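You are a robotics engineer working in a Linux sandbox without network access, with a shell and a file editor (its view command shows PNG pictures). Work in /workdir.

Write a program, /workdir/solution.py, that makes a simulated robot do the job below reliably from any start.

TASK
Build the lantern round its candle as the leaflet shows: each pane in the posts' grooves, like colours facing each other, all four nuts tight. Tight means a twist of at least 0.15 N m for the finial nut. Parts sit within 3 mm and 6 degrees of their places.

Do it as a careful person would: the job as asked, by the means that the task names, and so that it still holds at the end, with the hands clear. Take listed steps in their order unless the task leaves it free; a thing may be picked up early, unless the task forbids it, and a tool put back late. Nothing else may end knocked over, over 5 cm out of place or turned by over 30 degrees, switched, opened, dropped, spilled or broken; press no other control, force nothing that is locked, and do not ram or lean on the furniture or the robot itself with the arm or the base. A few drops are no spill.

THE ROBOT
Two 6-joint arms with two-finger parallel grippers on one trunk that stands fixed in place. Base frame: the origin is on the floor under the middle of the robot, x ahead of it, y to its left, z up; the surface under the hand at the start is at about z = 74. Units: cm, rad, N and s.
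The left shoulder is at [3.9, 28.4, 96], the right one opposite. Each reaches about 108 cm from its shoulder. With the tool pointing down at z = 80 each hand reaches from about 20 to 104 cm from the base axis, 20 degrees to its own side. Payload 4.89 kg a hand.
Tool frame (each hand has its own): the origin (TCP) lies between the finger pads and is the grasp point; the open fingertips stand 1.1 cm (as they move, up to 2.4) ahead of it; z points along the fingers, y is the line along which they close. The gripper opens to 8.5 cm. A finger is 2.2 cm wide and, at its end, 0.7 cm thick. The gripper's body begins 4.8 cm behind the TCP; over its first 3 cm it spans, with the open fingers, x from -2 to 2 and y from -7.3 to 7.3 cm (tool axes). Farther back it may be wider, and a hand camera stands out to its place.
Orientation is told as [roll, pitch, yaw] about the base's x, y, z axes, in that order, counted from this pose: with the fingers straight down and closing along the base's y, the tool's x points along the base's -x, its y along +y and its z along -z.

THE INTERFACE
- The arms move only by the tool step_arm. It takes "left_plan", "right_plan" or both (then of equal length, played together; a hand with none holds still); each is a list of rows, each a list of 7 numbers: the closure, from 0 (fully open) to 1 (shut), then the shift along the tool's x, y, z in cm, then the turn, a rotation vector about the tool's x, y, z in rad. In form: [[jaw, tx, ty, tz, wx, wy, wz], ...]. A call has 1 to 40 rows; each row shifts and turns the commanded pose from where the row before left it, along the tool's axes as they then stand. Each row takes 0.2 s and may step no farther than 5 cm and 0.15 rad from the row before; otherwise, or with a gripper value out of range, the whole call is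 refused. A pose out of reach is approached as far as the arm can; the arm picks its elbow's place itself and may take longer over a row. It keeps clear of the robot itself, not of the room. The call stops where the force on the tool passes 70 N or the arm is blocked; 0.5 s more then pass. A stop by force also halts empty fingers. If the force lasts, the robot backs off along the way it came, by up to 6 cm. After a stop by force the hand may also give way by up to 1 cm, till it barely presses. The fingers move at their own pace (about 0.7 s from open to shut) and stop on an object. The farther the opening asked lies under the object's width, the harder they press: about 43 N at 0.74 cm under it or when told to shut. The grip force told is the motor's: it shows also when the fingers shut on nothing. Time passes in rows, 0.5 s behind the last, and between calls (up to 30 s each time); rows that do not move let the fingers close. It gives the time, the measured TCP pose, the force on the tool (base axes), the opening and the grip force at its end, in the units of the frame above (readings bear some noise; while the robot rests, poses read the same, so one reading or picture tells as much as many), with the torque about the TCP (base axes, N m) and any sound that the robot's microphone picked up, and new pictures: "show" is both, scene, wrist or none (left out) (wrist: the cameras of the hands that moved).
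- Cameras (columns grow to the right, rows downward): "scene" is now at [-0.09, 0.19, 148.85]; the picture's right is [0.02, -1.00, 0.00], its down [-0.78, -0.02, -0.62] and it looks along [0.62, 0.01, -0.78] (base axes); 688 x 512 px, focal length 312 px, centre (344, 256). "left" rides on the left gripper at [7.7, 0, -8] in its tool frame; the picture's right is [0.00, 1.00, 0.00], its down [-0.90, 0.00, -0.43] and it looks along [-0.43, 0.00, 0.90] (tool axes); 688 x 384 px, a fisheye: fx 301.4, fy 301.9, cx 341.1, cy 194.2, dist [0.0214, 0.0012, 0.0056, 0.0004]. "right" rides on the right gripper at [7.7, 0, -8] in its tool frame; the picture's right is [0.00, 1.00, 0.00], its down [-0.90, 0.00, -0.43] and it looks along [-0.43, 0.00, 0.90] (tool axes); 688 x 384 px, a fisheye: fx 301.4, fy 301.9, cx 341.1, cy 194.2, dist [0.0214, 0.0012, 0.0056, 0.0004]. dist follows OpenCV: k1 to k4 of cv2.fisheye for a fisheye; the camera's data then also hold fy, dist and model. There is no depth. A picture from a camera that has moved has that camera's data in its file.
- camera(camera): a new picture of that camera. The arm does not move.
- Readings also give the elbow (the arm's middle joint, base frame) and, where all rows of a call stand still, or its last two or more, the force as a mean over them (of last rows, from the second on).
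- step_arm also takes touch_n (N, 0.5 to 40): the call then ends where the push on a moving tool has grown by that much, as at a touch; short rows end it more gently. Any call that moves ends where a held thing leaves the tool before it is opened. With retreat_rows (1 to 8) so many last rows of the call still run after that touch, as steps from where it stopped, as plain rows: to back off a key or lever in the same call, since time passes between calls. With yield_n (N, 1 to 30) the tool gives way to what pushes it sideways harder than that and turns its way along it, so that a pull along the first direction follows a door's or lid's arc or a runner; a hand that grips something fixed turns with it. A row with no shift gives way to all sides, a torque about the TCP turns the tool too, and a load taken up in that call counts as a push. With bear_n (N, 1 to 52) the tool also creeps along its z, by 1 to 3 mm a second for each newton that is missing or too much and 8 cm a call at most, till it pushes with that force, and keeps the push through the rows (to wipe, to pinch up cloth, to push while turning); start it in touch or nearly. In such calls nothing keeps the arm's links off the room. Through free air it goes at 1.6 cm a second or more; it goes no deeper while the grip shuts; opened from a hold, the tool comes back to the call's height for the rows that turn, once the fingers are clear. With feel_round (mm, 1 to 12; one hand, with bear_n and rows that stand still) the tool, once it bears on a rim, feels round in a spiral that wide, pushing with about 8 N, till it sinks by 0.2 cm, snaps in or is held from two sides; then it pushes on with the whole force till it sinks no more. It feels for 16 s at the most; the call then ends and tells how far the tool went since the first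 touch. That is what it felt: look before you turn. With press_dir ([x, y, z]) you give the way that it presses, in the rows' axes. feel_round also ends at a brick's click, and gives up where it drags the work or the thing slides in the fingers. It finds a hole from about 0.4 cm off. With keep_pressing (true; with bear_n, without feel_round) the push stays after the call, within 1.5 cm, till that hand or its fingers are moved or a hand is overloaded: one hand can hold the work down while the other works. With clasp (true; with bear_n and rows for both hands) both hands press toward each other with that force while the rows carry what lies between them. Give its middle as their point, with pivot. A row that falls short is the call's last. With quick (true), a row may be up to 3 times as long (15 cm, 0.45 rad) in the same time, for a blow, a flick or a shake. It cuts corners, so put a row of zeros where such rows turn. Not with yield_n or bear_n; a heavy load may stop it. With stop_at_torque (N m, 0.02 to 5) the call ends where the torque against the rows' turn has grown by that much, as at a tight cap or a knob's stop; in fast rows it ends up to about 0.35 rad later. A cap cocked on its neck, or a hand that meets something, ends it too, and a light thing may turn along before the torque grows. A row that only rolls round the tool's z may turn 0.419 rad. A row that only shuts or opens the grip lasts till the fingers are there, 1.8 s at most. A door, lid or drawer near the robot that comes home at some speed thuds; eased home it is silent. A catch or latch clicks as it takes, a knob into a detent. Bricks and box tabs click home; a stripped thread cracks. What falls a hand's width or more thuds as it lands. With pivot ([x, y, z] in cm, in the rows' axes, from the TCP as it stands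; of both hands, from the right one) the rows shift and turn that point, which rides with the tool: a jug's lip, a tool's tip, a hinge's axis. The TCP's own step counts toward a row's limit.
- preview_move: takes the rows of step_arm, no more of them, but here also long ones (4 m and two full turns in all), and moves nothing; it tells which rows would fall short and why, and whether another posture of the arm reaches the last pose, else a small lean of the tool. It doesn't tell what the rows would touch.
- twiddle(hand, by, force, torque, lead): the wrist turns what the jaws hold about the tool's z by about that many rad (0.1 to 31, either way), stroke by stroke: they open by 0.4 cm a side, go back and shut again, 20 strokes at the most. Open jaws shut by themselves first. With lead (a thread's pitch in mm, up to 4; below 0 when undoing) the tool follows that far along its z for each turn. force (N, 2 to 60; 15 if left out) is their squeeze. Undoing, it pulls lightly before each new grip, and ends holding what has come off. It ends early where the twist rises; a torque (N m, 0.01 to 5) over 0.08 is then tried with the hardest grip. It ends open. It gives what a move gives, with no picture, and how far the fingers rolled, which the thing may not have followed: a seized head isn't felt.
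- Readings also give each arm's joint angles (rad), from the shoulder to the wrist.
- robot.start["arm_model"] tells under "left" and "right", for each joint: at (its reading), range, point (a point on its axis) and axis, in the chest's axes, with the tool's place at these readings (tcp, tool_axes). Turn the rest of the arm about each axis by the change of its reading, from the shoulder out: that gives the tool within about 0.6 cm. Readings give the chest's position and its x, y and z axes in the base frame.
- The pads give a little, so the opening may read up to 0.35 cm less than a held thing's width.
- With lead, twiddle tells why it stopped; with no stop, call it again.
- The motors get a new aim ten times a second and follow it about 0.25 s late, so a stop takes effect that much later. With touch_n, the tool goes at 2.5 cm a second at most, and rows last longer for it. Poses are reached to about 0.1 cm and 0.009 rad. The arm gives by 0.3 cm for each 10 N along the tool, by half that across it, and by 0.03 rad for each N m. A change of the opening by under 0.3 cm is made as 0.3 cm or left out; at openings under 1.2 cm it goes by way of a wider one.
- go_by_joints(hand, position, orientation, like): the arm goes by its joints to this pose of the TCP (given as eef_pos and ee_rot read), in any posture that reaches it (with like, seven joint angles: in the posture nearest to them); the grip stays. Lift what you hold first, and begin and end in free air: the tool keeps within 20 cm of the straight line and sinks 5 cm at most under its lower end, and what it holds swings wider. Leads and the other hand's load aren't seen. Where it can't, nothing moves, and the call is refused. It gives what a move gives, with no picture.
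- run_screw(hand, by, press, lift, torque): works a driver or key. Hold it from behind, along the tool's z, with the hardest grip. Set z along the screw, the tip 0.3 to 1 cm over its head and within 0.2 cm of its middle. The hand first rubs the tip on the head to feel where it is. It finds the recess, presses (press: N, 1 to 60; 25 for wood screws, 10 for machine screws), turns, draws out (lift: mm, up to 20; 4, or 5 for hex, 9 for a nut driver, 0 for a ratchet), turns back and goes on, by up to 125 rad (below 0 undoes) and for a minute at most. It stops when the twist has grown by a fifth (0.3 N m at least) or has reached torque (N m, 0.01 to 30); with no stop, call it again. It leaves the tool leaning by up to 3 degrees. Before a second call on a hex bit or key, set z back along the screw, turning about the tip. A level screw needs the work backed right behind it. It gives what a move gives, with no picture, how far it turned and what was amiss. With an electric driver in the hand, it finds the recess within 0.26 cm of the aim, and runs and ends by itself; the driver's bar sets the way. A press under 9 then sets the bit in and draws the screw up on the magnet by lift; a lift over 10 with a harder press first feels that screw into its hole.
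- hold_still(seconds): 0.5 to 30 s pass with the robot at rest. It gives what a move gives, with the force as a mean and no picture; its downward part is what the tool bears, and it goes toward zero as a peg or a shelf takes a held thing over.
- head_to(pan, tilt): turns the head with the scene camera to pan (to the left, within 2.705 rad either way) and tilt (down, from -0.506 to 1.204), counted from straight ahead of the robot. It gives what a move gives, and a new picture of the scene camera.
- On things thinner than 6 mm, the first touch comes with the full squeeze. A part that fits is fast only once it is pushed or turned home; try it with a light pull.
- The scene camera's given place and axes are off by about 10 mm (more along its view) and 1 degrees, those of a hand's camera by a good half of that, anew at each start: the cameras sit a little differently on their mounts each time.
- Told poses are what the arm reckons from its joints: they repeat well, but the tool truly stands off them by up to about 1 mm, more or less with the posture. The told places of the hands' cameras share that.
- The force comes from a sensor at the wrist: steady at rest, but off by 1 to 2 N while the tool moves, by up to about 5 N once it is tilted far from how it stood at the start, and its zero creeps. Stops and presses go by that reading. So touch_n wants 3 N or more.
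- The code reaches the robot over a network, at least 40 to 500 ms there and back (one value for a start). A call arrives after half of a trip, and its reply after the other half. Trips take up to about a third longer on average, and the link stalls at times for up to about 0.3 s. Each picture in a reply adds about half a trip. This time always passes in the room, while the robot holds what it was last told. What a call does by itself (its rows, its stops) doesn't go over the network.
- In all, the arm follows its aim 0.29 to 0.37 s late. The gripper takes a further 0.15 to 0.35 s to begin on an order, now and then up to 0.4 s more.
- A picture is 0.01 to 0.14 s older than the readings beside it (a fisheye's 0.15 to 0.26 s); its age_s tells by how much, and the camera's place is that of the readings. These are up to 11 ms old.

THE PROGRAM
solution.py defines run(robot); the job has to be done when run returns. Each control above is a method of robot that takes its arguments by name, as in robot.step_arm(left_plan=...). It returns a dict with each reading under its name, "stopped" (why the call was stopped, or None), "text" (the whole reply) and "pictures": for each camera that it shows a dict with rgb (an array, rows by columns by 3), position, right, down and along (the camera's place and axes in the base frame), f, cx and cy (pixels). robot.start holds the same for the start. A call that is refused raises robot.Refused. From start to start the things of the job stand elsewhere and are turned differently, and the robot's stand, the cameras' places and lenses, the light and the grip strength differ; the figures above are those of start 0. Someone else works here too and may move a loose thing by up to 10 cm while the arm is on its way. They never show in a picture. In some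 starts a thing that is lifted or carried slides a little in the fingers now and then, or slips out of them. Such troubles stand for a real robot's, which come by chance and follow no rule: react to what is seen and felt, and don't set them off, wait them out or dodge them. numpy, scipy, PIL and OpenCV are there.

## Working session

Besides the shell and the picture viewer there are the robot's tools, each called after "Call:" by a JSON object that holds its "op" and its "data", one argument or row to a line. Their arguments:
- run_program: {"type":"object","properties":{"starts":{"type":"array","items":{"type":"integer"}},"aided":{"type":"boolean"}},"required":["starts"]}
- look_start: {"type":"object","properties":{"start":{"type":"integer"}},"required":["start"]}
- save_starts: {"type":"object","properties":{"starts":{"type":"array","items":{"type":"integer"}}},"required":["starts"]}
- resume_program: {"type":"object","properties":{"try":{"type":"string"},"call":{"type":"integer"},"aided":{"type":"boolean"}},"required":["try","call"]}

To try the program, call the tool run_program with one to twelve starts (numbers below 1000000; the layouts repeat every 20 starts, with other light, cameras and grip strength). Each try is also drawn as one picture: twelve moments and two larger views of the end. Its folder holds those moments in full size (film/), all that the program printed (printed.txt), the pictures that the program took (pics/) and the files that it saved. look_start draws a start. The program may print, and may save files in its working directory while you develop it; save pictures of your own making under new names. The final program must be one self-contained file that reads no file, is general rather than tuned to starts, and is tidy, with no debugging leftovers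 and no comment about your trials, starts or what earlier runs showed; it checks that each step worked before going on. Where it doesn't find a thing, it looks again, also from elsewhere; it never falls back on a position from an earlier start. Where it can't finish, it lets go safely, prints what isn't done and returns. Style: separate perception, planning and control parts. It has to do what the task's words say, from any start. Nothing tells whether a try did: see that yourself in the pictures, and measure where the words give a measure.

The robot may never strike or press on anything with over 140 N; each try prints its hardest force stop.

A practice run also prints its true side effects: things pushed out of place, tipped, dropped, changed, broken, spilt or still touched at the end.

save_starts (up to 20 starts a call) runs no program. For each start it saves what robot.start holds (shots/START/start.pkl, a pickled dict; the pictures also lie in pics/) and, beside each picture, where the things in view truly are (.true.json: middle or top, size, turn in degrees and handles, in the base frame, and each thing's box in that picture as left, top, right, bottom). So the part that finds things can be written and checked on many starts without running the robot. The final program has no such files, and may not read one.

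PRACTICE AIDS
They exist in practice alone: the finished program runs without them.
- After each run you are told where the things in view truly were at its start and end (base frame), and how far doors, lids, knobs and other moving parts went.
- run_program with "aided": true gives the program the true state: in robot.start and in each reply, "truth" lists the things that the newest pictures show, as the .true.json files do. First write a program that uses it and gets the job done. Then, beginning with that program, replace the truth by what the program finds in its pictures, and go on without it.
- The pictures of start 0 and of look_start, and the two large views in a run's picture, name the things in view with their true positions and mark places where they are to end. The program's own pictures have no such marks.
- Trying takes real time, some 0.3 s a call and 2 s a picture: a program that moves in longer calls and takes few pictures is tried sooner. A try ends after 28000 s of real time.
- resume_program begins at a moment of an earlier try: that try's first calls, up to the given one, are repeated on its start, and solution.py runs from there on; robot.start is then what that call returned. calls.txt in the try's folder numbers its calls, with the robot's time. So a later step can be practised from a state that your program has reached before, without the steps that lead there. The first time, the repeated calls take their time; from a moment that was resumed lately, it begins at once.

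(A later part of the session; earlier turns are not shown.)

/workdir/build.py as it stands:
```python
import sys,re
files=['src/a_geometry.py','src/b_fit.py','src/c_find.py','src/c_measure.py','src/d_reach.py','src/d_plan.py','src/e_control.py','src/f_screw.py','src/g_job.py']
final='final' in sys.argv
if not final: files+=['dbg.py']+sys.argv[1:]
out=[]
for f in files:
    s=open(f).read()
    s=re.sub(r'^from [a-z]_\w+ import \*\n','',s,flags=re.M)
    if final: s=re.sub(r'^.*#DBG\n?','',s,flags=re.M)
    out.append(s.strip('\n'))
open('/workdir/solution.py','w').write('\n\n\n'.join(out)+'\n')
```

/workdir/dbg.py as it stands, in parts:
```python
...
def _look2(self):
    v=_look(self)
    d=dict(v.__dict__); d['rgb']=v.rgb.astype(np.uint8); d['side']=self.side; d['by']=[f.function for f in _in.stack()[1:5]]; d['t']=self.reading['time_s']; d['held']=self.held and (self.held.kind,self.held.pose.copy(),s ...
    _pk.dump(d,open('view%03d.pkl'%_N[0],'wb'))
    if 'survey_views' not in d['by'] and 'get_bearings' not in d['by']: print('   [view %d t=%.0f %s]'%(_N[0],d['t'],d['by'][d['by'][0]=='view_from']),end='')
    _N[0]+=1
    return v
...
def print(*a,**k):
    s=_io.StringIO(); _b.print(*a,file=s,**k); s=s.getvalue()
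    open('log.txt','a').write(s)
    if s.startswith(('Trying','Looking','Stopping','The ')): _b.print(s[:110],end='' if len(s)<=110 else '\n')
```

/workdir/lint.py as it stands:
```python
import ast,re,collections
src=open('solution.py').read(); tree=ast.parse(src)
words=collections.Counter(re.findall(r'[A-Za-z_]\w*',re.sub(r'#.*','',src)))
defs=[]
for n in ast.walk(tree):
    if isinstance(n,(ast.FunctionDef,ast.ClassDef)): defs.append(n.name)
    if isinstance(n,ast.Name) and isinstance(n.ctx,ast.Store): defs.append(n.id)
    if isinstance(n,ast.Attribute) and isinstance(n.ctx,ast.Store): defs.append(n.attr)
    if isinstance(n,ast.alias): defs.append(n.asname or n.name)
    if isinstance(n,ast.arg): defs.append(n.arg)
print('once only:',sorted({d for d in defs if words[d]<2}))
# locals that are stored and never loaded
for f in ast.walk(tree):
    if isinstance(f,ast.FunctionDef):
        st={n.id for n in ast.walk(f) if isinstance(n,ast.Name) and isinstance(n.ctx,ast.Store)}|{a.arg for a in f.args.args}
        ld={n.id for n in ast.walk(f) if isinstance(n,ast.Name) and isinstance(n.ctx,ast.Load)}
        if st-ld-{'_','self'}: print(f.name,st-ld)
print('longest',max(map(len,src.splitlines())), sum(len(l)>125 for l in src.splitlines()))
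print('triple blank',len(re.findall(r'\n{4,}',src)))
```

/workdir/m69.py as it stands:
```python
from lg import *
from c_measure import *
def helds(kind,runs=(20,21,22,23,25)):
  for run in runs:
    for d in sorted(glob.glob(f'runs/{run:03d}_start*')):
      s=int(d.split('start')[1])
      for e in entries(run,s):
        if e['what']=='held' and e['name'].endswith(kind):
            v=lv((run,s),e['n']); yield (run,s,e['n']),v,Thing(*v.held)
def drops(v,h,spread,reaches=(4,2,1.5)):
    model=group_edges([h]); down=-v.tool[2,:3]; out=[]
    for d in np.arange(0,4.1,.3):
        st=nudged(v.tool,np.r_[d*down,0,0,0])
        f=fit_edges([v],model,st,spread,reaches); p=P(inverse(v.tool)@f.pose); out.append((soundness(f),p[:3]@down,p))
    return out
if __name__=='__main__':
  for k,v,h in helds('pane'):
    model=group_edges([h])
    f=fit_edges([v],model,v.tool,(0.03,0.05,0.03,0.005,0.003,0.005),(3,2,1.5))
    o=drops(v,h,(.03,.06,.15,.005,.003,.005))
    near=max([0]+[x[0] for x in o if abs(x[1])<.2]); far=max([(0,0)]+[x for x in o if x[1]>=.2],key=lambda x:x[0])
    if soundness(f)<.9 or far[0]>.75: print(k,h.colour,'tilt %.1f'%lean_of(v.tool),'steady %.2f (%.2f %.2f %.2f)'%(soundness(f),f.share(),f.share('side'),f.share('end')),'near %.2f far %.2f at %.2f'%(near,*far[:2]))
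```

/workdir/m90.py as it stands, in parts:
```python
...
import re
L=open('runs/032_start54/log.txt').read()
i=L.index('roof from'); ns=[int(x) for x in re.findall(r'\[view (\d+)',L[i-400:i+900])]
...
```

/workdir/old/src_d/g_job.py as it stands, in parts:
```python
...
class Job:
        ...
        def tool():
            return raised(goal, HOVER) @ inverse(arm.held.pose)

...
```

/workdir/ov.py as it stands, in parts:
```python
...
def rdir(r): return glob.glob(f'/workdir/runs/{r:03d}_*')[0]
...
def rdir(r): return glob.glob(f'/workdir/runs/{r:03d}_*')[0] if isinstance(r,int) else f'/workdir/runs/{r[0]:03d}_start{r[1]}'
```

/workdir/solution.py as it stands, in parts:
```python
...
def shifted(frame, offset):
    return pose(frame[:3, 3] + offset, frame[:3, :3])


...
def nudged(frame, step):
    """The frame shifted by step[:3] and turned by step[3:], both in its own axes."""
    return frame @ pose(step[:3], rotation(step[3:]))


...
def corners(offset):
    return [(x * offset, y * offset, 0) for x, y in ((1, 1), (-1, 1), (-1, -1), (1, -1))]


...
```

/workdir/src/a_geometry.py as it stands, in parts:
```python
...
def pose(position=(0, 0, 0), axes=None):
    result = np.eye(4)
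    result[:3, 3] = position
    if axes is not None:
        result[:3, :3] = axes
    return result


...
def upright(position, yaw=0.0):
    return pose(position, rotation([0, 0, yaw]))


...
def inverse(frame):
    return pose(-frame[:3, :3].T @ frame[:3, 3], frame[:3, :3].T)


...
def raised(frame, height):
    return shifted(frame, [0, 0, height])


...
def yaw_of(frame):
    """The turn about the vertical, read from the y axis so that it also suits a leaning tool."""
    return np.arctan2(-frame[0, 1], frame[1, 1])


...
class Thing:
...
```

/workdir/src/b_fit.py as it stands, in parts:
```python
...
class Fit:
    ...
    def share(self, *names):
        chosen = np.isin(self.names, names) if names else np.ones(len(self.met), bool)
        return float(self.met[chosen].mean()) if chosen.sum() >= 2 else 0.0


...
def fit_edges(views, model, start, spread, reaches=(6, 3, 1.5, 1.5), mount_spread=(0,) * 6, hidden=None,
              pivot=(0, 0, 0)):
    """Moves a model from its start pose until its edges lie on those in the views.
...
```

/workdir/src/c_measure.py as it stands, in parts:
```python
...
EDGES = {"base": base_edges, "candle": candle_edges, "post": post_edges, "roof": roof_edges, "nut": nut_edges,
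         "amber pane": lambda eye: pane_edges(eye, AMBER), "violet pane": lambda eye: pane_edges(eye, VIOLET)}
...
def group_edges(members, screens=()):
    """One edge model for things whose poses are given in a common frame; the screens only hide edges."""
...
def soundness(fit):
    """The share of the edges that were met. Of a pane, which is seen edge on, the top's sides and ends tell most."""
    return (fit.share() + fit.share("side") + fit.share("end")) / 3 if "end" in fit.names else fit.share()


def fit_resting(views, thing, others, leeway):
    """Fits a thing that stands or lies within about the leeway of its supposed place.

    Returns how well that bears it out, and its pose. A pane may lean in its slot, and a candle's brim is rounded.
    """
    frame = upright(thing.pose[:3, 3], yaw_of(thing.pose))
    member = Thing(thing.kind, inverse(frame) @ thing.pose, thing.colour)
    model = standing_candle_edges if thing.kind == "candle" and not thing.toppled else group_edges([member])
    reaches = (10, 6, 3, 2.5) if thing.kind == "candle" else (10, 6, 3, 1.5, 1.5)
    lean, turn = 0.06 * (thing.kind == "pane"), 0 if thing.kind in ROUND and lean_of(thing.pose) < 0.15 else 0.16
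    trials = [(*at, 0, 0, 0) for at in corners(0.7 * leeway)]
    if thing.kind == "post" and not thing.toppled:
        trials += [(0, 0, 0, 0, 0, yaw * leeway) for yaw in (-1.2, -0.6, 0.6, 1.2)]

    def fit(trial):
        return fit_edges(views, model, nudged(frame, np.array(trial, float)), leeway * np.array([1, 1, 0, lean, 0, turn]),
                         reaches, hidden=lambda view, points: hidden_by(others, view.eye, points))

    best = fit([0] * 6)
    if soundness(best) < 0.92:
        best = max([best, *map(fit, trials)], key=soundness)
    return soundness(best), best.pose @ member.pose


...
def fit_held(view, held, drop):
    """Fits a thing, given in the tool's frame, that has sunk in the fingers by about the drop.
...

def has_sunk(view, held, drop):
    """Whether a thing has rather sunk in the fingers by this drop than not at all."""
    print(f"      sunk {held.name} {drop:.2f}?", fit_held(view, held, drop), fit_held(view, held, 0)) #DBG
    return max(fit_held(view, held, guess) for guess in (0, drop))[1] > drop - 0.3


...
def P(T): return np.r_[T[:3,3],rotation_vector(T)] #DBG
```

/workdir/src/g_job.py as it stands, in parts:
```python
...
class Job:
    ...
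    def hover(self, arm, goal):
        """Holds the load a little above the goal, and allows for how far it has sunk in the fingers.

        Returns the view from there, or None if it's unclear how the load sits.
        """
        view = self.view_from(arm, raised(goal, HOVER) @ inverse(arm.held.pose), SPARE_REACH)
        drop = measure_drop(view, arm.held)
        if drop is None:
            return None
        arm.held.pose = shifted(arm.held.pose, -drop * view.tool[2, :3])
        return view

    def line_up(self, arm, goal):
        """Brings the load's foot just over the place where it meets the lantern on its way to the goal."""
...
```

View /workdir/v/a.png

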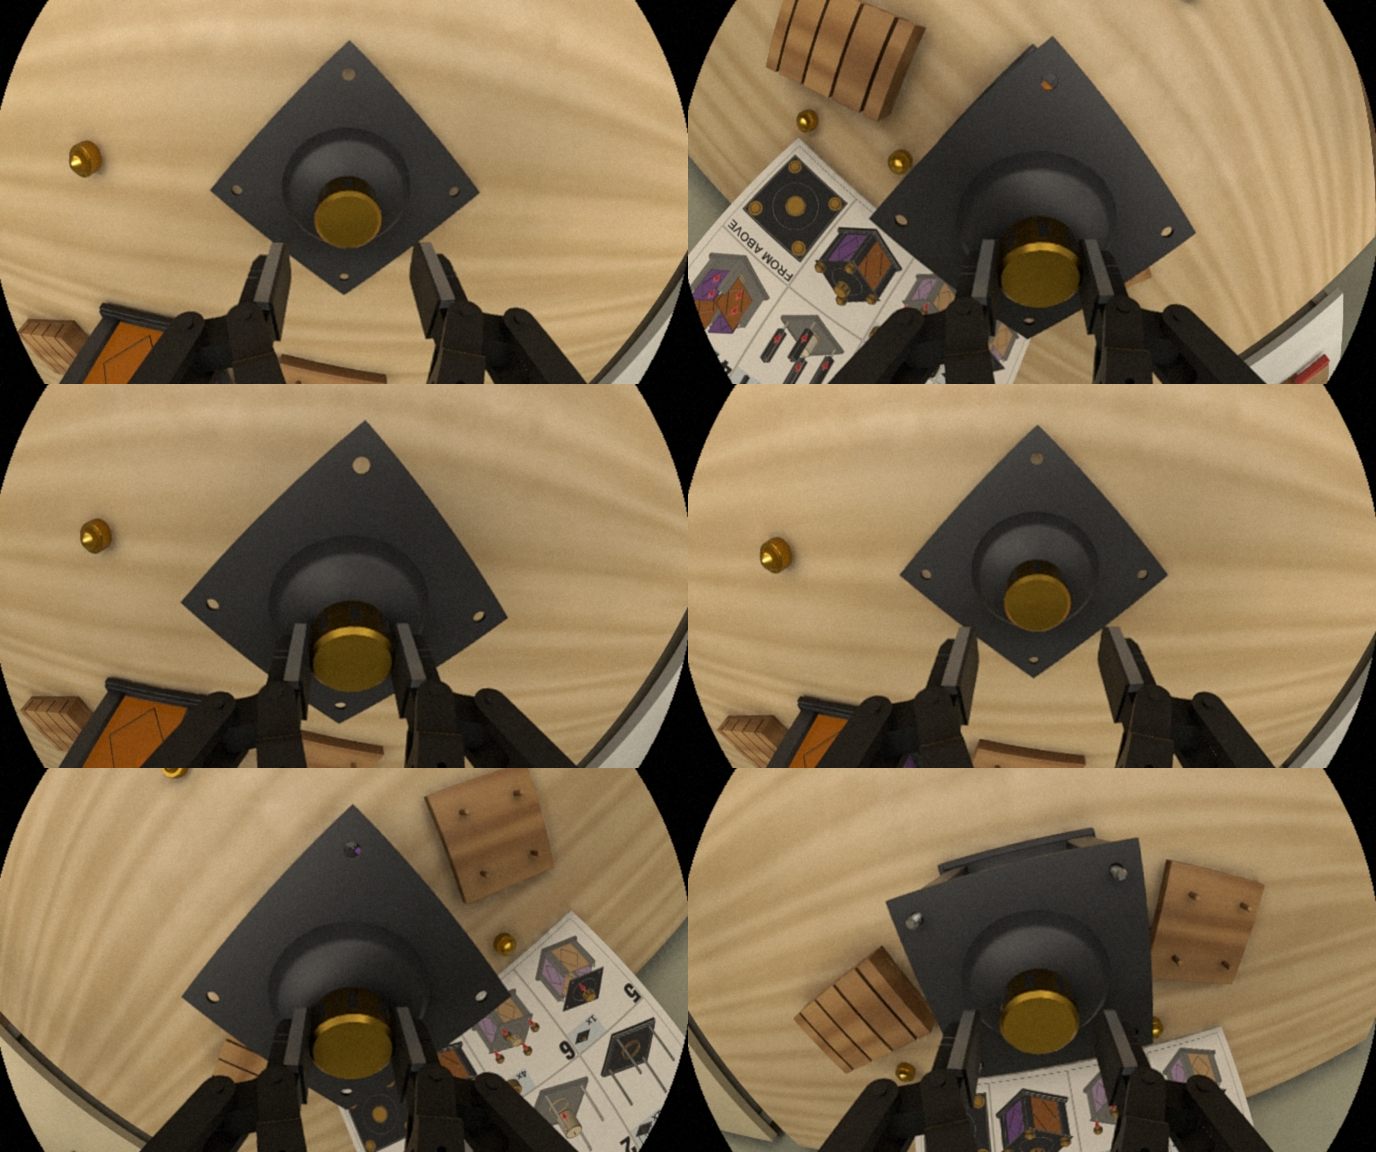

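```bash
cd /workdir && grep -n "def fit_edges" -A48 src/b_fit.py && grep -n "def roof_edges" -A16 src/b_fit.py && cat > m91.py <<'E'
from m69 import *
def spin(view, held):
    frame = view.tool @ held.pose
    fit = fit_edges([view], EDGES[held.name], frame, (0.03, 0.03, 0.3, 0.005, 0.005, 0.1), (12, 8, 5, 3, 1.5))
    return yaw_of(inverse(frame) @ fit.pose), fit.share()
for k,v,h in helds('roof',(25,30,31,32)):
    out=[]
    for a,dz in ((0,0),(2.5,0),(-2.5,0),(6,0),(-6,0),(12,0),(3,0.5),(-3,1.0)):
        g=Thing('roof',h.pose@upright([0,0,dz],np.radians(a)))
        s,m=spin(v,g); out.append('%5.2f/%.2f'%(np.degrees(s)+a,m))
    g=Thing('roof',h.pose@upright([0,0,0],np.radians(2.5)))
    print(k,*out,'| %.2f %.2f'%fit_held(v,g,0))
E
python3 m91.py
```

```text
277:def fit_edges(views, model, start, spread, reaches=(6, 3, 1.5, 1.5), mount_spread=(0,) * 6, hidden=None,
278-              pivot=(0, 0, 0)):
279-    """Moves a model from its start pose until its edges lie on those in the views.
280-
281-    spread tells how far each shift and turn about the pivot may be off (0 holds it);
282-    mount_spread does the same for the camera on its hand.
283-    """
284-    spread = np.array([*spread, *mount_spread], float)
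285-    free, step = np.flatnonzero(spread), np.zeros(12)
286-
287-    def poses(step):
288-        place = nudged(start @ pose(pivot), step[:6]) @ inverse(pose(pivot))
289-        return place, [nudged(view.camera, step[6:]) for view in views]
290-
291-    def misses(step):
292-        place, cameras = poses(step)
293-        return np.concatenate([
294-            ((view.pixels(carry_points(inverse(camera) @ place, points)) - pixels) * normals).sum(1)
295-            for view, camera, (points, pixels, normals, _, _) in zip(views, cameras, matches)])
296-
297-    for reach in reaches:
298-        place, cameras = poses(step)
299-        matches = [match_edges(view, camera, place, model, reach, hidden) for view, camera in zip(views, cameras)]
300-        strength = np.concatenate([match[3] for match in matches])
301-        trust = np.clip((strength - 1.5) / 8, 0, 1) / 0.5 ** 2
302-        for softness in (0.6 * reach, 0.3 * reach, 0.25 * reach):
303-            miss = misses(step)
304-            slopes = np.stack([(misses(step + 1e-4 * np.eye(12)[n]) - miss) / 1e-4 for n in free], 1)
305-            weighted = slopes.T * trust / (1 + (miss / softness) ** 2)
306-            prior = 1 / spread[free] ** 2
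307-            step[free] -= np.linalg.solve(weighted @ slopes + np.diag(prior), weighted @ miss + prior * step[free])
308-    met = (np.abs(misses(step)) < reaches[-1] - 0.2) & (strength > 2.5)
309-    return Fit(poses(step)[0], step[6:], np.concatenate([match[4] for match in matches]), met)
310-
311-
312-def calibrate(views, base):
313-    """The base's pose and the camera's true mount, from one hand's views of the base."""
314-    fit = fit_edges(views, base_edges, base, (2, 2, 0.15, 0, 0, 0.1), (16, 10, 5, 2.5, 1.5, 1.5),
315-                    mount_spread=(0.6, 0.6, 0.6, 0.015, 0.015, 0.015))
316-    return fit, nudged(inverse(views[0].tool) @ views[0].camera, fit.mount_step)
198:def roof_edges(eye):
199-    edges = Edges()
200-    for out, along, depth, half in box_sides(ROOF_HALF, ROOF_HALF):
201-        middle = out * depth + UP * (ROOF_PLATE if eye @ out < depth else 0)
202-        edges.line("plate", middle - along * half, middle + along * half, out, DARKER, 0.45, 0.4)
203-    edges.circle("dome", UP * DOME_BRIM, DOME_RADIUS, -DARKER, 48, eye, 1)
204-    edges.circle("knob", UP * KNOB_BRIM, KNOB_RADIUS, BRASSY, 32, eye, -1)
205-    return edges
206-
207-
208-def nut_edges(eye):
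209-    """The outline of collar and cap, and the bore if it shows."""
210-    edges = Edges()
211-    for height, way in ((0, -1), (NUT_COLLAR, 1)):
212-        edges.circle("collar", UP * height, NUT_RADIUS, YELLOW, 40, eye, -1 if (eye[2] - height) * way > 0 else 1)
213-    edges.flanks("flank", NUT_RADIUS, 0, NUT_COLLAR, eye, YELLOW, 0.2)
214-    edges.circle("cap", UP * CAP_BRIM, CAP_RADIUS, YELLOW, 24, eye, -1 if eye[2] > CAP_BRIM else 1)
(25, 14, 75) -0.05/0.89 -0.05/0.89 -0.05/0.89 -0.05/0.89 -0.05/0.89  4.01/0.27 -0.05/0.89 -0.06/0.57 | 0.89 0.07
(25, 21, 86) -0.05/0.91 -0.05/0.91 -0.05/0.91 -0.04/0.91 -0.05/0.91  9.40/0.28 -0.05/0.91 -0.04/0.54 | 0.91 0.09
(25, 22, 87) -0.04/0.99 -0.04/0.99 -0.04/0.99 -0.04/0.99 -0.04/0.99 -0.04/0.99 -0.04/0.99 -0.04/0.99 | 0.99 0.05
(25, 23, 90) -0.05/0.91 -0.05/0.91 -0.05/0.91 -0.05/0.91 -0.05/0.91  4.26/0.42 -0.05/0.91 -0.08/0.35 | 0.91 0.06
(25, 25, 89)  0.06/0.97  0.06/0.97  0.06/0.97  0.06/0.97  0.06/0.96  2.10/0.50  0.06/0.97  0.06/0.97 | 0.97 0.06
(25, 26, 90)  0.23/0.90  0.23/0.90  0.23/0.90  0.23/0.90  0.23/0.90  4.00/0.30  0.23/0.90  0.24/0.50 | 0.90 0.29
(25, 26, 91)  0.00/0.88  0.00/0.88  0.00/0.88  0.00/0.88  0.00/0.89  5.90/0.34  0.00/0.88 -0.00/0.72 | 0.89 -0.00
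(25, 28, 65) -0.09/0.86 -0.09/0.86 -0.09/0.86 -0.09/0.86 -0.09/0.86  6.14/0.40 -0.09/0.86 -0.07/0.47 | 0.86 0.07
(30, 30, 80)  0.12/0.89  0.12/0.88  0.12/0.88  0.12/0.88  0.12/0.89  9.05/0.43  0.13/0.88  0.13/0.88 | 0.90 0.07
(30, 31, 97)  0.01/0.89  0.01/0.89  0.01/0.89  0.01/0.89  0.01/0.89  9.13/0.40  0.01/0.89  0.03/0.51 | 0.90 0.05
(30, 32, 95)  0.01/0.89  0.01/0.89  0.01/0.89  0.01/0.89  0.01/0.89 10.25/0.31  0.01/0.88  0.01/0.57 | 0.89 0.06
(30, 33, 91) -0.01/0.84 -0.01/0.84 -0.01/0.84 -0.01/0.84 -0.01/0.84  6.18/0.31 -0.01/0.84 -0.01/0.84 | 0.85 0.11
(30, 34, 105) -0.11/0.86 -0.10/0.86 -0.11/0.86 -0.10/0.86 -0.11/0.86  8.61/0.19 -0.10/0.86 -0.08/0.48 | 0.86 0.03
(30, 36, 86) -0.10/0.90 -0.10/0.90 -0.10/0.90 -0.10/0.90 -0.10/0.90  9.49/0.28 -0.10/0.90 -0.10/0.54 | 0.90 0.05
(30, 37, 96) -0.10/0.87 -0.10/0.87 -0.10/0.87 -0.10/0.87 -0.10/0.87 11.61/0.31 -0.10/0.87 -0.98/0.31 | 0.90 0.08
(30, 38, 83)  0.05/0.85  0.05/0.85  0.05/0.85  0.05/0.85  0.05/0.85  7.74/0.43  0.05/0.85  0.08/0.50 | 0.88 0.11
(31, 39, 86) -0.07/0.85 -0.07/0.86 -0.07/0.86 -0.07/0.83 -0.07/0.85 11.56/0.33 -0.07/0.83 -0.12/0.52 | 0.82 0.05
(31, 40, 86)  0.04/0.87  0.04/0.87  0.04/0.87  0.04/0.87  0.04/0.89  1.42/0.52  0.04/0.89  0.02/0.60 | 0.89 0.04
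(31, 41, 77)  0.08/0.92  0.08/0.92  0.08/0.92  0.08/0.92  0.08/0.92  6.56/0.25  0.08/0.92  0.15/0.53 | 0.92 0.01
(31, 43, 77) -0.11/0.91 -0.11/0.91 -0.11/0.91 -0.11/0.91 -0.11/0.91  9.13/0.42 -0.11/0.91 -0.13/0.37 | 0.91 0.07
(31, 45, 80)  0.05/0.98  0.05/0.98  0.05/0.98  0.05/0.98  0.05/0.98  7.29/0.39  0.05/0.98  0.05/0.98 | 0.98 0.02
(31, 46, 87)  0.09/0.87  0.09/0.87  0.09/0.87  0.09/0.87  0.09/0.87  0.09/0.87  0.09/0.87  0.09/0.87 | 0.87 0.06
(31, 47, 172)  0.04/0.95  0.04/0.95  0.04/0.95  0.04/0.95  0.03/0.95  1.25/0.46  0.04/0.95  0.04/0.95 | 0.95 0.11
(31, 48, 77)  0.02/0.86  0.02/0.86  0.02/0.86  0.02/0.86  0.02/0.86 11.56/0.33  0.02/0.86  0.02/0.85 | 0.85 0.05
(32, 50, 83) -0.09/0.82 -0.09/0.82 -0.09/0.82 -0.09/0.82 -0.09/0.82  9.78/0.37 -0.09/0.82 -0.09/0.81 | 0.86 0.05
(32, 51, 80)  0.06/0.78  0.06/0.78  0.06/0.78  0.06/0.78  0.06/0.78 10.13/0.20  0.03/0.42  0.05/0.24 | 0.77 0.05
(32, 53, 87)  0.01/0.85  0.01/0.85  0.01/0.85  0.01/0.85  0.01/0.85  4.44/0.35  0.01/0.85  0.01/0.85 | 0.85 0.06
(32, 54, 81) -0.01/0.87 -0.01/0.87 -0.01/0.87 -0.01/0.87 -0.01/0.87 11.94/0.27 -0.01/0.87 -0.04/0.59 | 0.87 0.07
(32, 55, 83)  0.04/0.91  0.04/0.91  0.04/0.91  0.04/0.91  0.04/0.91  5.06/0.47  0.04/0.91  0.04/0.89 | 0.90 0.06
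(32, 56, 82)  0.01/0.89  0.01/0.89  0.01/0.89  0.01/0.88  0.01/0.89 11.55/0.31  0.01/0.88 -0.03/0.62 | 0.90 0.07
(32, 57, 77)  0.13/0.85  0.13/0.85  0.13/0.85  0.13/0.85  0.13/0.85 10.18/0.30  0.13/0.85  0.03/0.24 | 0.86 0.05
(32, 58, 82)  0.04/0.81  0.04/0.81  0.04/0.81  0.04/0.81  0.04/0.81  3.41/0.38  0.04/0.81  0.04/0.81 | 0.83 0.11
```

```bash
cd /workdir && cat > m92.py <<'E'
from m69 import *
import re
def full(view, held, drop=0):
    frame = upright(view.tool[:3, 3], yaw_of(view.tool))
    member=Thing(held.kind, inverse(frame) @ view.tool @ held.pose, held.colour)
    model = group_edges([member])
    fit = fit_edges([view], model, raised(frame, -drop), (0.03, 0.06, 0.15, 0.005, 0.003, 0.005), (6, 3, 1.5))
    return soundness(fit), P(inverse(frame@member.pose) @ fit.pose@member.pose)
for kind in ('pane','post'):
  rows=[]
  for k,v,h in helds(kind,(30,31,32)):
    L=open(rdir(k[:2])+'/log.txt').read(); i=L.index('[view %d '%k[2]); seg=L[i+5:]; seg=seg[:seg.index('[view')]
    c=seg.count('caught'); m,p=full(v,h)
    if m>.8:
        rows.append([c,*p])
        if c>=3 or abs(p[0])>.15 or abs(p[1])>.15: print(k,kind,c,round(m,2),p)
  r=np.array(rows); z=r[r[:,0]==0]; print(kind,len(r),'uncaught mean',z[:,1:].mean(0),'sd',z[:,1:].std(0))
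E
python3 m92.py
```

```text
(30, 38, 55) pane 0 1.0 [ 0.192  0.043 -0.122  0.004 -0.003  0.002]
(31, 39, 69) pane 9 0.96 [ 0.011  0.055 -0.004  0.001 -0.003 -0.003]
(31, 40, 49) pane 6 1.0 [ 0.046 -0.009 -0.05  -0.004 -0.004 -0.002]
(31, 40, 59) pane 4 1.0 [ 0.036 -0.006 -0.055 -0.004 -0.001 -0.001]
(31, 45, 63) pane 3 0.98 [ 0.036  0.005 -0.076 -0.002 -0.001 -0.002]
(31, 47, 119) pane 27 1.0 [ 0.016 -0.002 -0.063 -0.001 -0.001  0.   ]
(31, 47, 162) pane 4 0.98 [ 0.041  0.01  -0.101 -0.     0.003  0.002]
(32, 50, 49) pane 3 0.96 [ 0.051  0.077  0.041  0.001 -0.004 -0.001]
(32, 55, 73) pane 4 0.87 [ 0.021  0.019  0.016 -0.008 -0.002 -0.001]
(32, 58, 58) pane 3 1.0 [ 0.004  0.002 -0.021 -0.001 -0.002 -0.   ]
pane 94 uncaught mean [ 0.038  0.022 -0.026 -0.001 -0.002 -0.001] sd [0.039 0.035 0.047 0.003 0.002 0.001]
post 99 uncaught mean [ 0.014 -0.01  -0.061 -0.001  0.002  0.   ] sd [0.051 0.048 0.043 0.004 0.004 0.001]
```

```bash
cd /workdir && python3 - <<'E'
def sub(p,a,b):
    s=open(p).read(); assert s.count(a)==1,(p,a); open(p,'w').write(s.replace(a,b))
sub('src/c_measure.py','''def has_sunk(view, held, drop):''','''def measure_spin(view, roof):
    """By how much the roof has turned in the fingers about its round knob."""
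    frame = view.tool @ roof.pose
    fit = fit_edges([view], roof_edges, frame, (0.03, 0.03, 0.3, 0.005, 0.005, 0.1), (12, 8, 5, 3, 1.5))
    print(f"      spin {fit.share():.2f} {np.degrees(yaw_of(inverse(frame) @ fit.pose)):.2f}") #DBG
    return yaw_of(inverse(frame) @ fit.pose) if fit.share() > 0.6 else 0.0


def has_sunk(view, held, drop):''')
sub('src/g_job.py','''        arm.held.pose = shifted(arm.held.pose, -drop * view.tool[2, :3])
''','''        arm.held.pose = shifted(arm.held.pose, -drop * view.tool[2, :3])
        if arm.held.kind == "roof":
            arm.held.pose = arm.held.pose @ upright([0, 0, 0], measure_spin(view, arm.held))
''')
sub('src/g_job.py',"and allows for how far it has sunk in the fingers.","and allows for how far it has sunk or turned in the fingers.")
sub('src/c_measure.py','''    trials = [(*at, 0, 0, 0) for at in corners(0.7 * leeway)]''','''    nudges = [(*at, 0, 0, 0) for at in corners(0.7 * leeway)]''')
sub('src/c_measure.py','''        trials += [''','''        nudges += [''')
sub('src/c_measure.py','''    def fit(trial):
        return fit_edges(views, model, nudged(frame, np.array(trial, float))''','''    def fit(nudge):
        return fit_edges(views, model, nudged(frame, np.array(nudge, float))''')
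sub('src/c_measure.py','''*map(fit, trials)''','''*map(fit, nudges)''')
E
python3 build.py final && python3 lint.py && diff old/final_a.py solution.py; cp solution.py old/final_b.py
```

```text
once only: ['run']
longest 124 0
triple blank 0
935c935
<     trials = [(*at, 0, 0, 0) for at in corners(0.7 * leeway)]
---
>     nudges = [(*at, 0, 0, 0) for at in corners(0.7 * leeway)]
937c937
<         trials += [(0, 0, 0, 0, 0, yaw * leeway) for yaw in (-1.2, -0.6, 0.6, 1.2)]
---
>         nudges += [(0, 0, 0, 0, 0, yaw * leeway) for yaw in (-1.2, -0.6, 0.6, 1.2)]
939,940c939,940
<     def fit(trial):
<         return fit_edges(views, model, nudged(frame, np.array(trial, float)), leeway * np.array([1, 1, 0, lean, 0, turn]),
---
>     def fit(nudge):
>         return fit_edges(views, model, nudged(frame, np.array(nudge, float)), leeway * np.array([1, 1, 0, lean, 0, turn]),
945c945
<         best = max([best, *map(fit, trials)], key=soundness)
---
>         best = max([best, *map(fit, nudges)], key=soundness)
1070a1071,1077
> def measure_spin(view, roof):
>     """By how much the roof has turned in the fingers about its round knob."""
>     frame = view.tool @ roof.pose
>     fit = fit_edges([view], roof_edges, frame, (0.03, 0.03, 0.3, 0.005, 0.005, 0.1), (12, 8, 5, 3, 1.5))
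>     return yaw_of(inverse(frame) @ fit.pose) if fit.share() > 0.6 else 0.0
> 
> 
1835c1842
<         """Holds the load a little above the goal, and allows for how far it has sunk in the fingers.
---
>         """Holds the load a little above the goal, and allows for how far it has sunk or turned in the fingers.
1843a1851,1852
>         if arm.held.kind == "roof":
>             arm.held.pose = arm.held.pose @ upright([0, 0, 0], measure_spin(view, arm.held))
```

Call:
{"op": "run_program", "data": {
  "starts": [62,67,68,69,70,71,72]
}}

```text
start 62: the program ran to its end; ended at 1822 s after 747 calls; force stops 0; side effects: none; picture: runs/035_start62/film.png
truly, at the start (base frame, cm): lantern candle middle [52.8, 16.5, 76.9], turned 7.0 degrees; grooved post middle [73.6, 34.0, 80.9], turned -108.0 degrees; grooved post middle [71.5, 27.7, 80.9], turned -108.0 degrees; grooved post middle [79.9, 31.9, 80.9], turned -108.0 degrees; grooved post middle [77.8, 25.6, 80.9], turned -108.0 degrees; amber pane middle [75.4, -3.3, 80.2], turned 16.0 degrees; violet pane middle [78.8, -14.8, 80.2], turned 16.0 degrees; amber pane middle [76.5, -7.2, 80.2], turned 16.0 degrees; violet pane middle [77.7, -11.0, 80.2], turned 16.0 degrees; lantern roof middle [49.4, 31.4, 76.1], turned -133.0 degrees; finial nut middle [60.6, 18.2, 75.1], turned 79.0 degrees; finial nut middle [87.3, -8.4, 75.1], turned 3.0 degrees; finial nut middle [82.8, 3.9, 75.1], turned 102.0 degrees; finial nut middle [82.4, 15.2, 75.1], turned 27.0 degrees; peg board middle [75.7, 29.8, 75.5], turned -108.0 degrees; lantern base middle [71.0, 12.5, 80.7], turned -90.0 degrees
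truly, at the end (base frame, cm): grooved post middle [65.8, 7.2, 80.7], turned 0.0 degrees; grooved post middle [76.3, 7.2, 80.7], turned 90.0 degrees; grooved post middle [76.3, 17.6, 80.7], turned -179.0 degrees; grooved post middle [65.8, 17.7, 80.7], turned -90.0 degrees; amber pane middle [65.9, 12.4, 80.6], turned 90.0 degrees; violet pane middle [71.0, 7.3, 80.6], turned 0.0 degrees; amber pane middle [76.3, 12.5, 80.6], turned 90.0 degrees; lantern roof middle [71.1, 12.4, 88.3], turned -90.0 degrees; finial nut middle [76.2, 7.3, 87.6], turned 136.0 degrees; finial nut middle [65.8, 7.2, 87.6], turned 134.0 degrees; finial nut middle [76.2, 17.7, 87.6], turned -161.0 degrees; finial nut middle [65.8, 17.6, 87.6], turned 70.0 degrees
Looking again: the roof isn't where it was seen.
The lantern is built, and its four nuts are tight.

start 67: the program ran to its end; ended at 1365 s after 656 calls; force stops 0; side effects: none; picture: runs/035_start67/film.png
truly, at the start (base frame, cm): lantern candle middle [83.1, -27.1, 76.9], turned -35.0 degrees; grooved post middle [82.1, 40.6, 80.9], turned -96.0 degrees; grooved post middle [81.4, 34.0, 80.9], turned -96.0 degrees; grooved post middle [88.6, 40.0, 80.9], turned -96.0 degrees; grooved post middle [88.0, 33.4, 80.9], turned -96.0 degrees; amber pane middle [81.1, -0.5, 80.2], turned -5.0 degrees; violet pane middle [80.0, -12.4, 80.2], turned -5.0 degrees; amber pane middle [80.7, -4.5, 80.2], turned -5.0 degrees; violet pane middle [80.3, -8.5, 80.2], turned -5.0 degrees; lantern roof middle [60.2, 35.1, 76.1], turned -37.0 degrees; finial nut middle [71.4, -14.2, 75.1], turned 128.0 degrees; finial nut middle [59.6, -23.5, 75.1], turned -97.0 degrees; finial nut middle [65.9, -0.8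, 75.1], turned -48.0 degrees; finial nut middle [61.8, -14.9, 75.1], turned -92.0 degrees; pane rack middle [80.5, -6.5, 75.7], turned -95.0 degrees; lantern base middle [76.0, 12.5, 80.7], turned -90.0 degrees
truly, at the end (base frame, cm): grooved post middle [70.8, 7.2, 80.7], turned 0.0 degrees; grooved post middle [81.3, 7.4, 80.7], turned 90.0 degrees; grooved post middle [70.7, 17.7, 80.7], turned -90.0 degrees; amber pane middle [70.8, 12.4, 80.6], turned -89.0 degrees; violet pane middle [76.1, 7.3, 80.6], turned 1.0 degrees; lantern roof middle [76.0, 12.5, 88.3], turned 1.0 degrees; finial nut middle [81.1, 17.7, 87.6], turned -140.0 degrees; finial nut middle [81.2, 7.3, 87.6], turned 41.0 degrees; finial nut middle [70.7, 17.7, 87.6], turned 57.0 degrees; finial nut middle [70.8, 7.3, 87.6], turned 34.0 degrees
Looking again: the nut isn't where it was seen.
The lantern is built, and its four nuts are tight.

start 68: the program ran to its end; ended at 1417 s after 574 calls; force stops 0; side effects: none; picture: runs/035_start68/film.png
truly, at the start (base frame, cm): lantern candle middle [52.4, 20.4, 76.9], turned 44.0 degrees; grooved post middle [68.7, 35.7, 80.9], turned -81.0 degrees; grooved post middle [69.8, 29.2, 80.9], turned -81.0 degrees; grooved post middle [75.2, 36.8, 80.9], turned -81.0 degrees; grooved post middle [76.3, 30.3, 80.9], turned -81.0 degrees; amber pane middle [77.8, -7.0, 80.2], turned -35.0 degrees; violet pane middle [71.0, -16.9, 80.2], turned -35.0 degrees; amber pane middle [75.5, -10.3, 80.2], turned -35.0 degrees; violet pane middle [73.3, -13.6, 80.2], turned -35.0 degrees; lantern roof middle [44.8, 33.1, 76.1], turned -167.0 degrees; finial nut middle [44.7, 10.2, 75.1], turned 26.0 degrees; finial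 nut middle [57.1, -8.7, 75.1], turned -92.0 degrees; finial nut middle [48.3, -3.2, 75.1], turned -85.0 degrees; finial nut middle [47.5, -17.8, 75.1], turned 165.0 degrees; pane rack middle [74.4, -12.0, 75.7], turned -125.0 degrees; lantern base middle [66.0, 7.5, 80.7], turned -90.0 degrees
truly, at the end (base frame, cm): grooved post middle [71.3, 2.4, 80.7], turned 90.0 degrees; grooved post middle [60.9, 2.3, 80.7], turned 0.0 degrees; grooved post middle [60.9, 12.7, 80.7], turned -90.0 degrees; grooved post middle [71.2, 12.8, 80.7], turned -180.0 degrees; amber pane middle [71.3, 7.6, 80.6], turned -90.0 degrees; violet pane middle [66.1, 2.3, 80.6], turned 0.0 degrees; amber pane middle [60.9, 7.6, 80.6], turned -90.0 degrees; lantern roof middle [66.1, 7.5, 88.3], turned 180.0 degrees; finial nut middle [71.2, 2.3, 87.6], turned 68.0 degrees; finial nut middle [71.2, 12.7, 87.6], turned -37.0 degrees; finial nut middle [60.8, 2.3, 87.6], turned -59.0 degrees; finial nut middle [60.8, 12.7, 87.6], turned -171.0 degrees; peg board middle [72.5, 33.0, 75.5], turned -81.0 degrees
The lantern is built, and its four nuts are tight.

start 69: the program ran to its end; ended at 1459 s after 653 calls; force stops 0; side effects: none; picture: runs/035_start69/film.png
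truly, at the start (base frame, cm): lantern candle middle [45.1, -14.7, 76.9], turned 44.0 degrees; grooved post middle [66.2, 20.8, 80.9], turned -81.0 degrees; grooved post middle [67.2, 14.3, 80.9], turned -81.0 degrees; grooved post middle [72.7, 21.9, 80.9], turned -81.0 degrees; grooved post middle [73.7, 15.4, 80.9], turned -81.0 degrees; amber pane middle [73.5, -8.7, 80.2], turned -6.0 degrees; violet pane middle [72.2, -20.6, 80.2], turned -6.0 degrees; amber pane middle [73.0, -12.7, 80.2], turned -6.0 degrees; violet pane middle [72.6, -16.7, 80.2], turned -6.0 degrees; lantern roof middle [54.6, 20.4, 76.1], turned 92.0 degrees; finial nut middle [85.1, 2.2, 75.1], turned -162.0 degrees; finial nut middle [62.2, -17.5, 75.1], turned -54.0 degrees; finial nut middle [60.6, -8.6, 75.1], turned -66.0 degrees; finial nut middle [73.9, -31.9, 75.1], turned -115.0 degrees; peg board middle [70.0, 18.1, 75.5], turned -81.0 degrees; lantern base middle [71.0, 2.5, 80.7], turned -90.0 degrees
truly, at the end (base frame, cm): grooved post middle [76.1, -2.9, 80.7], turned 90.0 degrees; grooved post middle [65.7, -2.8, 80.7], turned 0.0 degrees; grooved post middle [65.8, 7.7, 80.7], turned -91.0 degrees; grooved post middle [76.1, 7.5, 80.7], turned 180.0 degrees; amber pane middle [76.2, 2.3, 80.6], turned -90.0 degrees; violet pane middle [70.9, -2.8, 80.6], turned 0.0 degrees; amber pane middle [65.8, 2.4, 80.6], turned -90.0 degrees; lantern roof middle [70.9, 2.4, 88.3], turned 90.0 degrees; finial nut middle [76.2, 7.6, 87.6], turned -64.0 degrees; finial nut middle [65.8, 7.6, 87.6], turned -82.0 degrees; finial nut middle [76.1, -2.8, 87.6], turned 47.0 degrees; finial nut middle [65.7, -2.8, 87.6], turned 31.0 degrees
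Looking again: the nut isn't where it was seen.
The lantern is built, and its four nuts are tight.

start 70: the program ran to its end; ended at 1377 s after 642 calls; force stops 0; side effects: none; picture: runs/035_start70/film.png
truly, at the start (base frame, cm): lantern candle middle [55.5, -22.5, 76.9], turned 149.0 degrees; grooved post middle [70.0, 16.0, 80.9], turned -82.0 degrees; grooved post middle [70.9, 9.4, 80.9], turned -82.0 degrees; grooved post middle [76.5, 16.9, 80.9], turned -82.0 degrees; grooved post middle [77.5, 10.4, 80.9], turned -82.0 degrees; amber pane middle [70.9, -16.0, 80.2], turned -24.0 degrees; violet pane middle [66.0, -27.0, 80.2], turned -24.0 degrees; amber pane middle [69.3, -19.7, 80.2], turned -24.0 degrees; violet pane middle [67.6, -23.3, 80.2], turned -24.0 degrees; lantern roof middle [57.9, 17.2, 76.1], turned -95.0 degrees; finial nut middle [79.6, -19.2, 75.1], turned 22.0 degrees; finial nut middle [70.4, -38.0, 75.1], turned 163.0 degrees; finial nut middle [52.5, -0.4, 75.1], turned 13.0 degrees; finial nut middle [64.7, -34.2, 75.1], turned 140.0 degrees; pane rack middle [68.4, -21.5, 75.7], turned -114.0 degrees; peg board middle [73.7, 13.2, 75.5], turned -82.0 degrees
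truly, at the end (base frame, cm): grooved post middle [71.2, -7.7, 80.7], turned 90.0 degrees; grooved post middle [60.8, -7.7, 80.7], turned 0.0 degrees; grooved post middle [60.8, 2.7, 80.7], turned -90.0 degrees; violet pane middle [66.0, -7.7, 80.6], turned 0.0 degrees; amber pane middle [60.8, -2.5, 80.6], turned -90.0 degrees; lantern roof middle [65.9, -2.5, 88.3], turned -90.0 degrees; finial nut middle [71.2, 2.7, 87.6], turned 176.0 degrees; finial nut middle [60.8, -7.7, 87.6], turned -159.0 degrees; finial nut middle [71.2, -7.7, 87.6], turned 148.0 degrees; finial nut middle [60.8, 2.7, 87.6], turned -152.0 degrees
The lantern is built, and its four nuts are tight.

start 71: the program ran to its end; ended at 1702 s after 777 calls; force stops 0; side effects: none; picture: runs/035_start71/film.png
truly, at the start (base frame, cm): lantern candle middle [60.9, -32.4, 76.9], turned 112.0 degrees; grooved post middle [70.3, 22.1, 80.9], turned -105.0 degrees; grooved post middle [68.6, 15.7, 80.9], turned -105.0 degrees; grooved post middle [76.7, 20.4, 80.9], turned -105.0 degrees; grooved post middle [75.0, 14.0, 80.9], turned -105.0 degrees; amber pane middle [74.3, -16.2, 80.2], turned 6.0 degrees; violet pane middle [75.7, -28.2, 80.2], turned 6.0 degrees; amber pane middle [74.8, -20.2, 80.2], turned 6.0 degrees; violet pane middle [75.2, -24.2, 80.2], turned 6.0 degrees; lantern roof middle [45.6, 14.6, 76.1], turned 110.0 degrees; finial nut middle [62.4, -17.0, 75.1], turned 174.0 degrees; finial nut middle [85.6, -31.5, 75.1], turned 62.0 degrees; finial nut middle [79.0, -5.9, 75.1], turned 108.0 degrees; finial nut middle [52.1, -3.3, 75.1], turned 173.0 degrees; peg board middle [72.6, 18.1, 75.5], turned -105.0 degrees; lantern base middle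 [66.0, -2.5, 80.7], turned -90.0 degrees
truly, at the end (base frame, cm): grooved post middle [60.7, -7.6, 80.7], turned -1.0 degrees; grooved post middle [71.2, -7.7, 80.7], turned 89.0 degrees; grooved post middle [71.3, 2.7, 80.7], turned 180.0 degrees; grooved post middle [60.8, 2.8, 80.7], turned -90.0 degrees; amber pane middle [60.8, -2.3, 80.6], turned 89.0 degrees; violet pane middle [66.0, 2.7, 80.6], turned -1.0 degrees; violet pane middle [65.8, -7.7, 80.6], turned -1.0 degrees; lantern roof middle [65.9, -2.5, 88.3], turned 89.0 degrees; finial nut middle [60.8, 2.8, 87.6], turned -130.0 degrees; finial nut middle [71.2, 2.7, 87.6], turned 164.0 degrees; finial nut middle [60.7, -7.6, 87.6], turned 75.0 degrees; finial nut middle [71.1, -7.7, 87.6], turned -61.0 degrees
Looking again: the nut left the right hand.
The lantern is built, and its four nuts are tight.

start 72: the program ran to its end; ended at 1571 s after 686 calls; force stops 0; side effects: none; picture: runs/035_start72/film.png
truly, at the start (base frame, cm): lantern candle middle [59.4, -15.5, 76.9], turned -15.0 degrees; grooved post middle [65.3, 19.3, 80.9], turned -81.0 degrees; grooved post middle [66.3, 12.8, 80.9], turned -81.0 degrees; grooved post middle [71.8, 20.3, 80.9], turned -81.0 degrees; grooved post middle [72.9, 13.8, 80.9], turned -81.0 degrees; amber pane middle [75.4, -21.6, 80.2], turned -5.0 degrees; violet pane middle [74.3, -33.5, 80.2], turned -5.0 degrees; amber pane middle [75.0, -25.6, 80.2], turned -5.0 degrees; violet pane middle [74.6, -29.5, 80.2], turned -5.0 degrees; lantern roof middle [39.7, 13.6, 76.1], turned 131.0 degrees; finial nut middle [53.4, -5.5, 75.1], turned 75.0 degrees; finial nut middle [54.9, -24.4, 75.1], turned 132.0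 degrees; finial nut middle [76.4, -5.3, 75.1], turned 99.0 degrees; finial nut middle [75.6, -38.8, 75.1], turned 88.0 degrees; peg board middle [69.1, 16.6, 75.5], turned -81.0 degrees; pane rack middle [74.8, -27.5, 75.7], turned -95.0 degrees
truly, at the end (base frame, cm): grooved post middle [71.2, -7.8, 80.7], turned 90.0 degrees; grooved post middle [60.7, -7.7, 80.7], turned 0.0 degrees; grooved post middle [60.7, 2.6, 80.7], turned -90.0 degrees; violet pane middle [66.0, -7.8, 80.6], turned -1.0 degrees; amber pane middle [60.8, -2.5, 80.6], turned -90.0 degrees; lantern roof middle [66.0, -2.6, 88.3], turned 90.0 degrees; finial nut middle [60.8, 2.7, 87.6], turned -149.0 degrees; finial nut middle [60.8, -7.7, 87.6], turned -153.0 degrees; finial nut middle [71.2, -7.7, 87.6], turned 72.0 degrees; finial nut middle [71.2, 2.7, 87.6], turned 139.0 degrees
The lantern is built, and its four nuts are tight.
```

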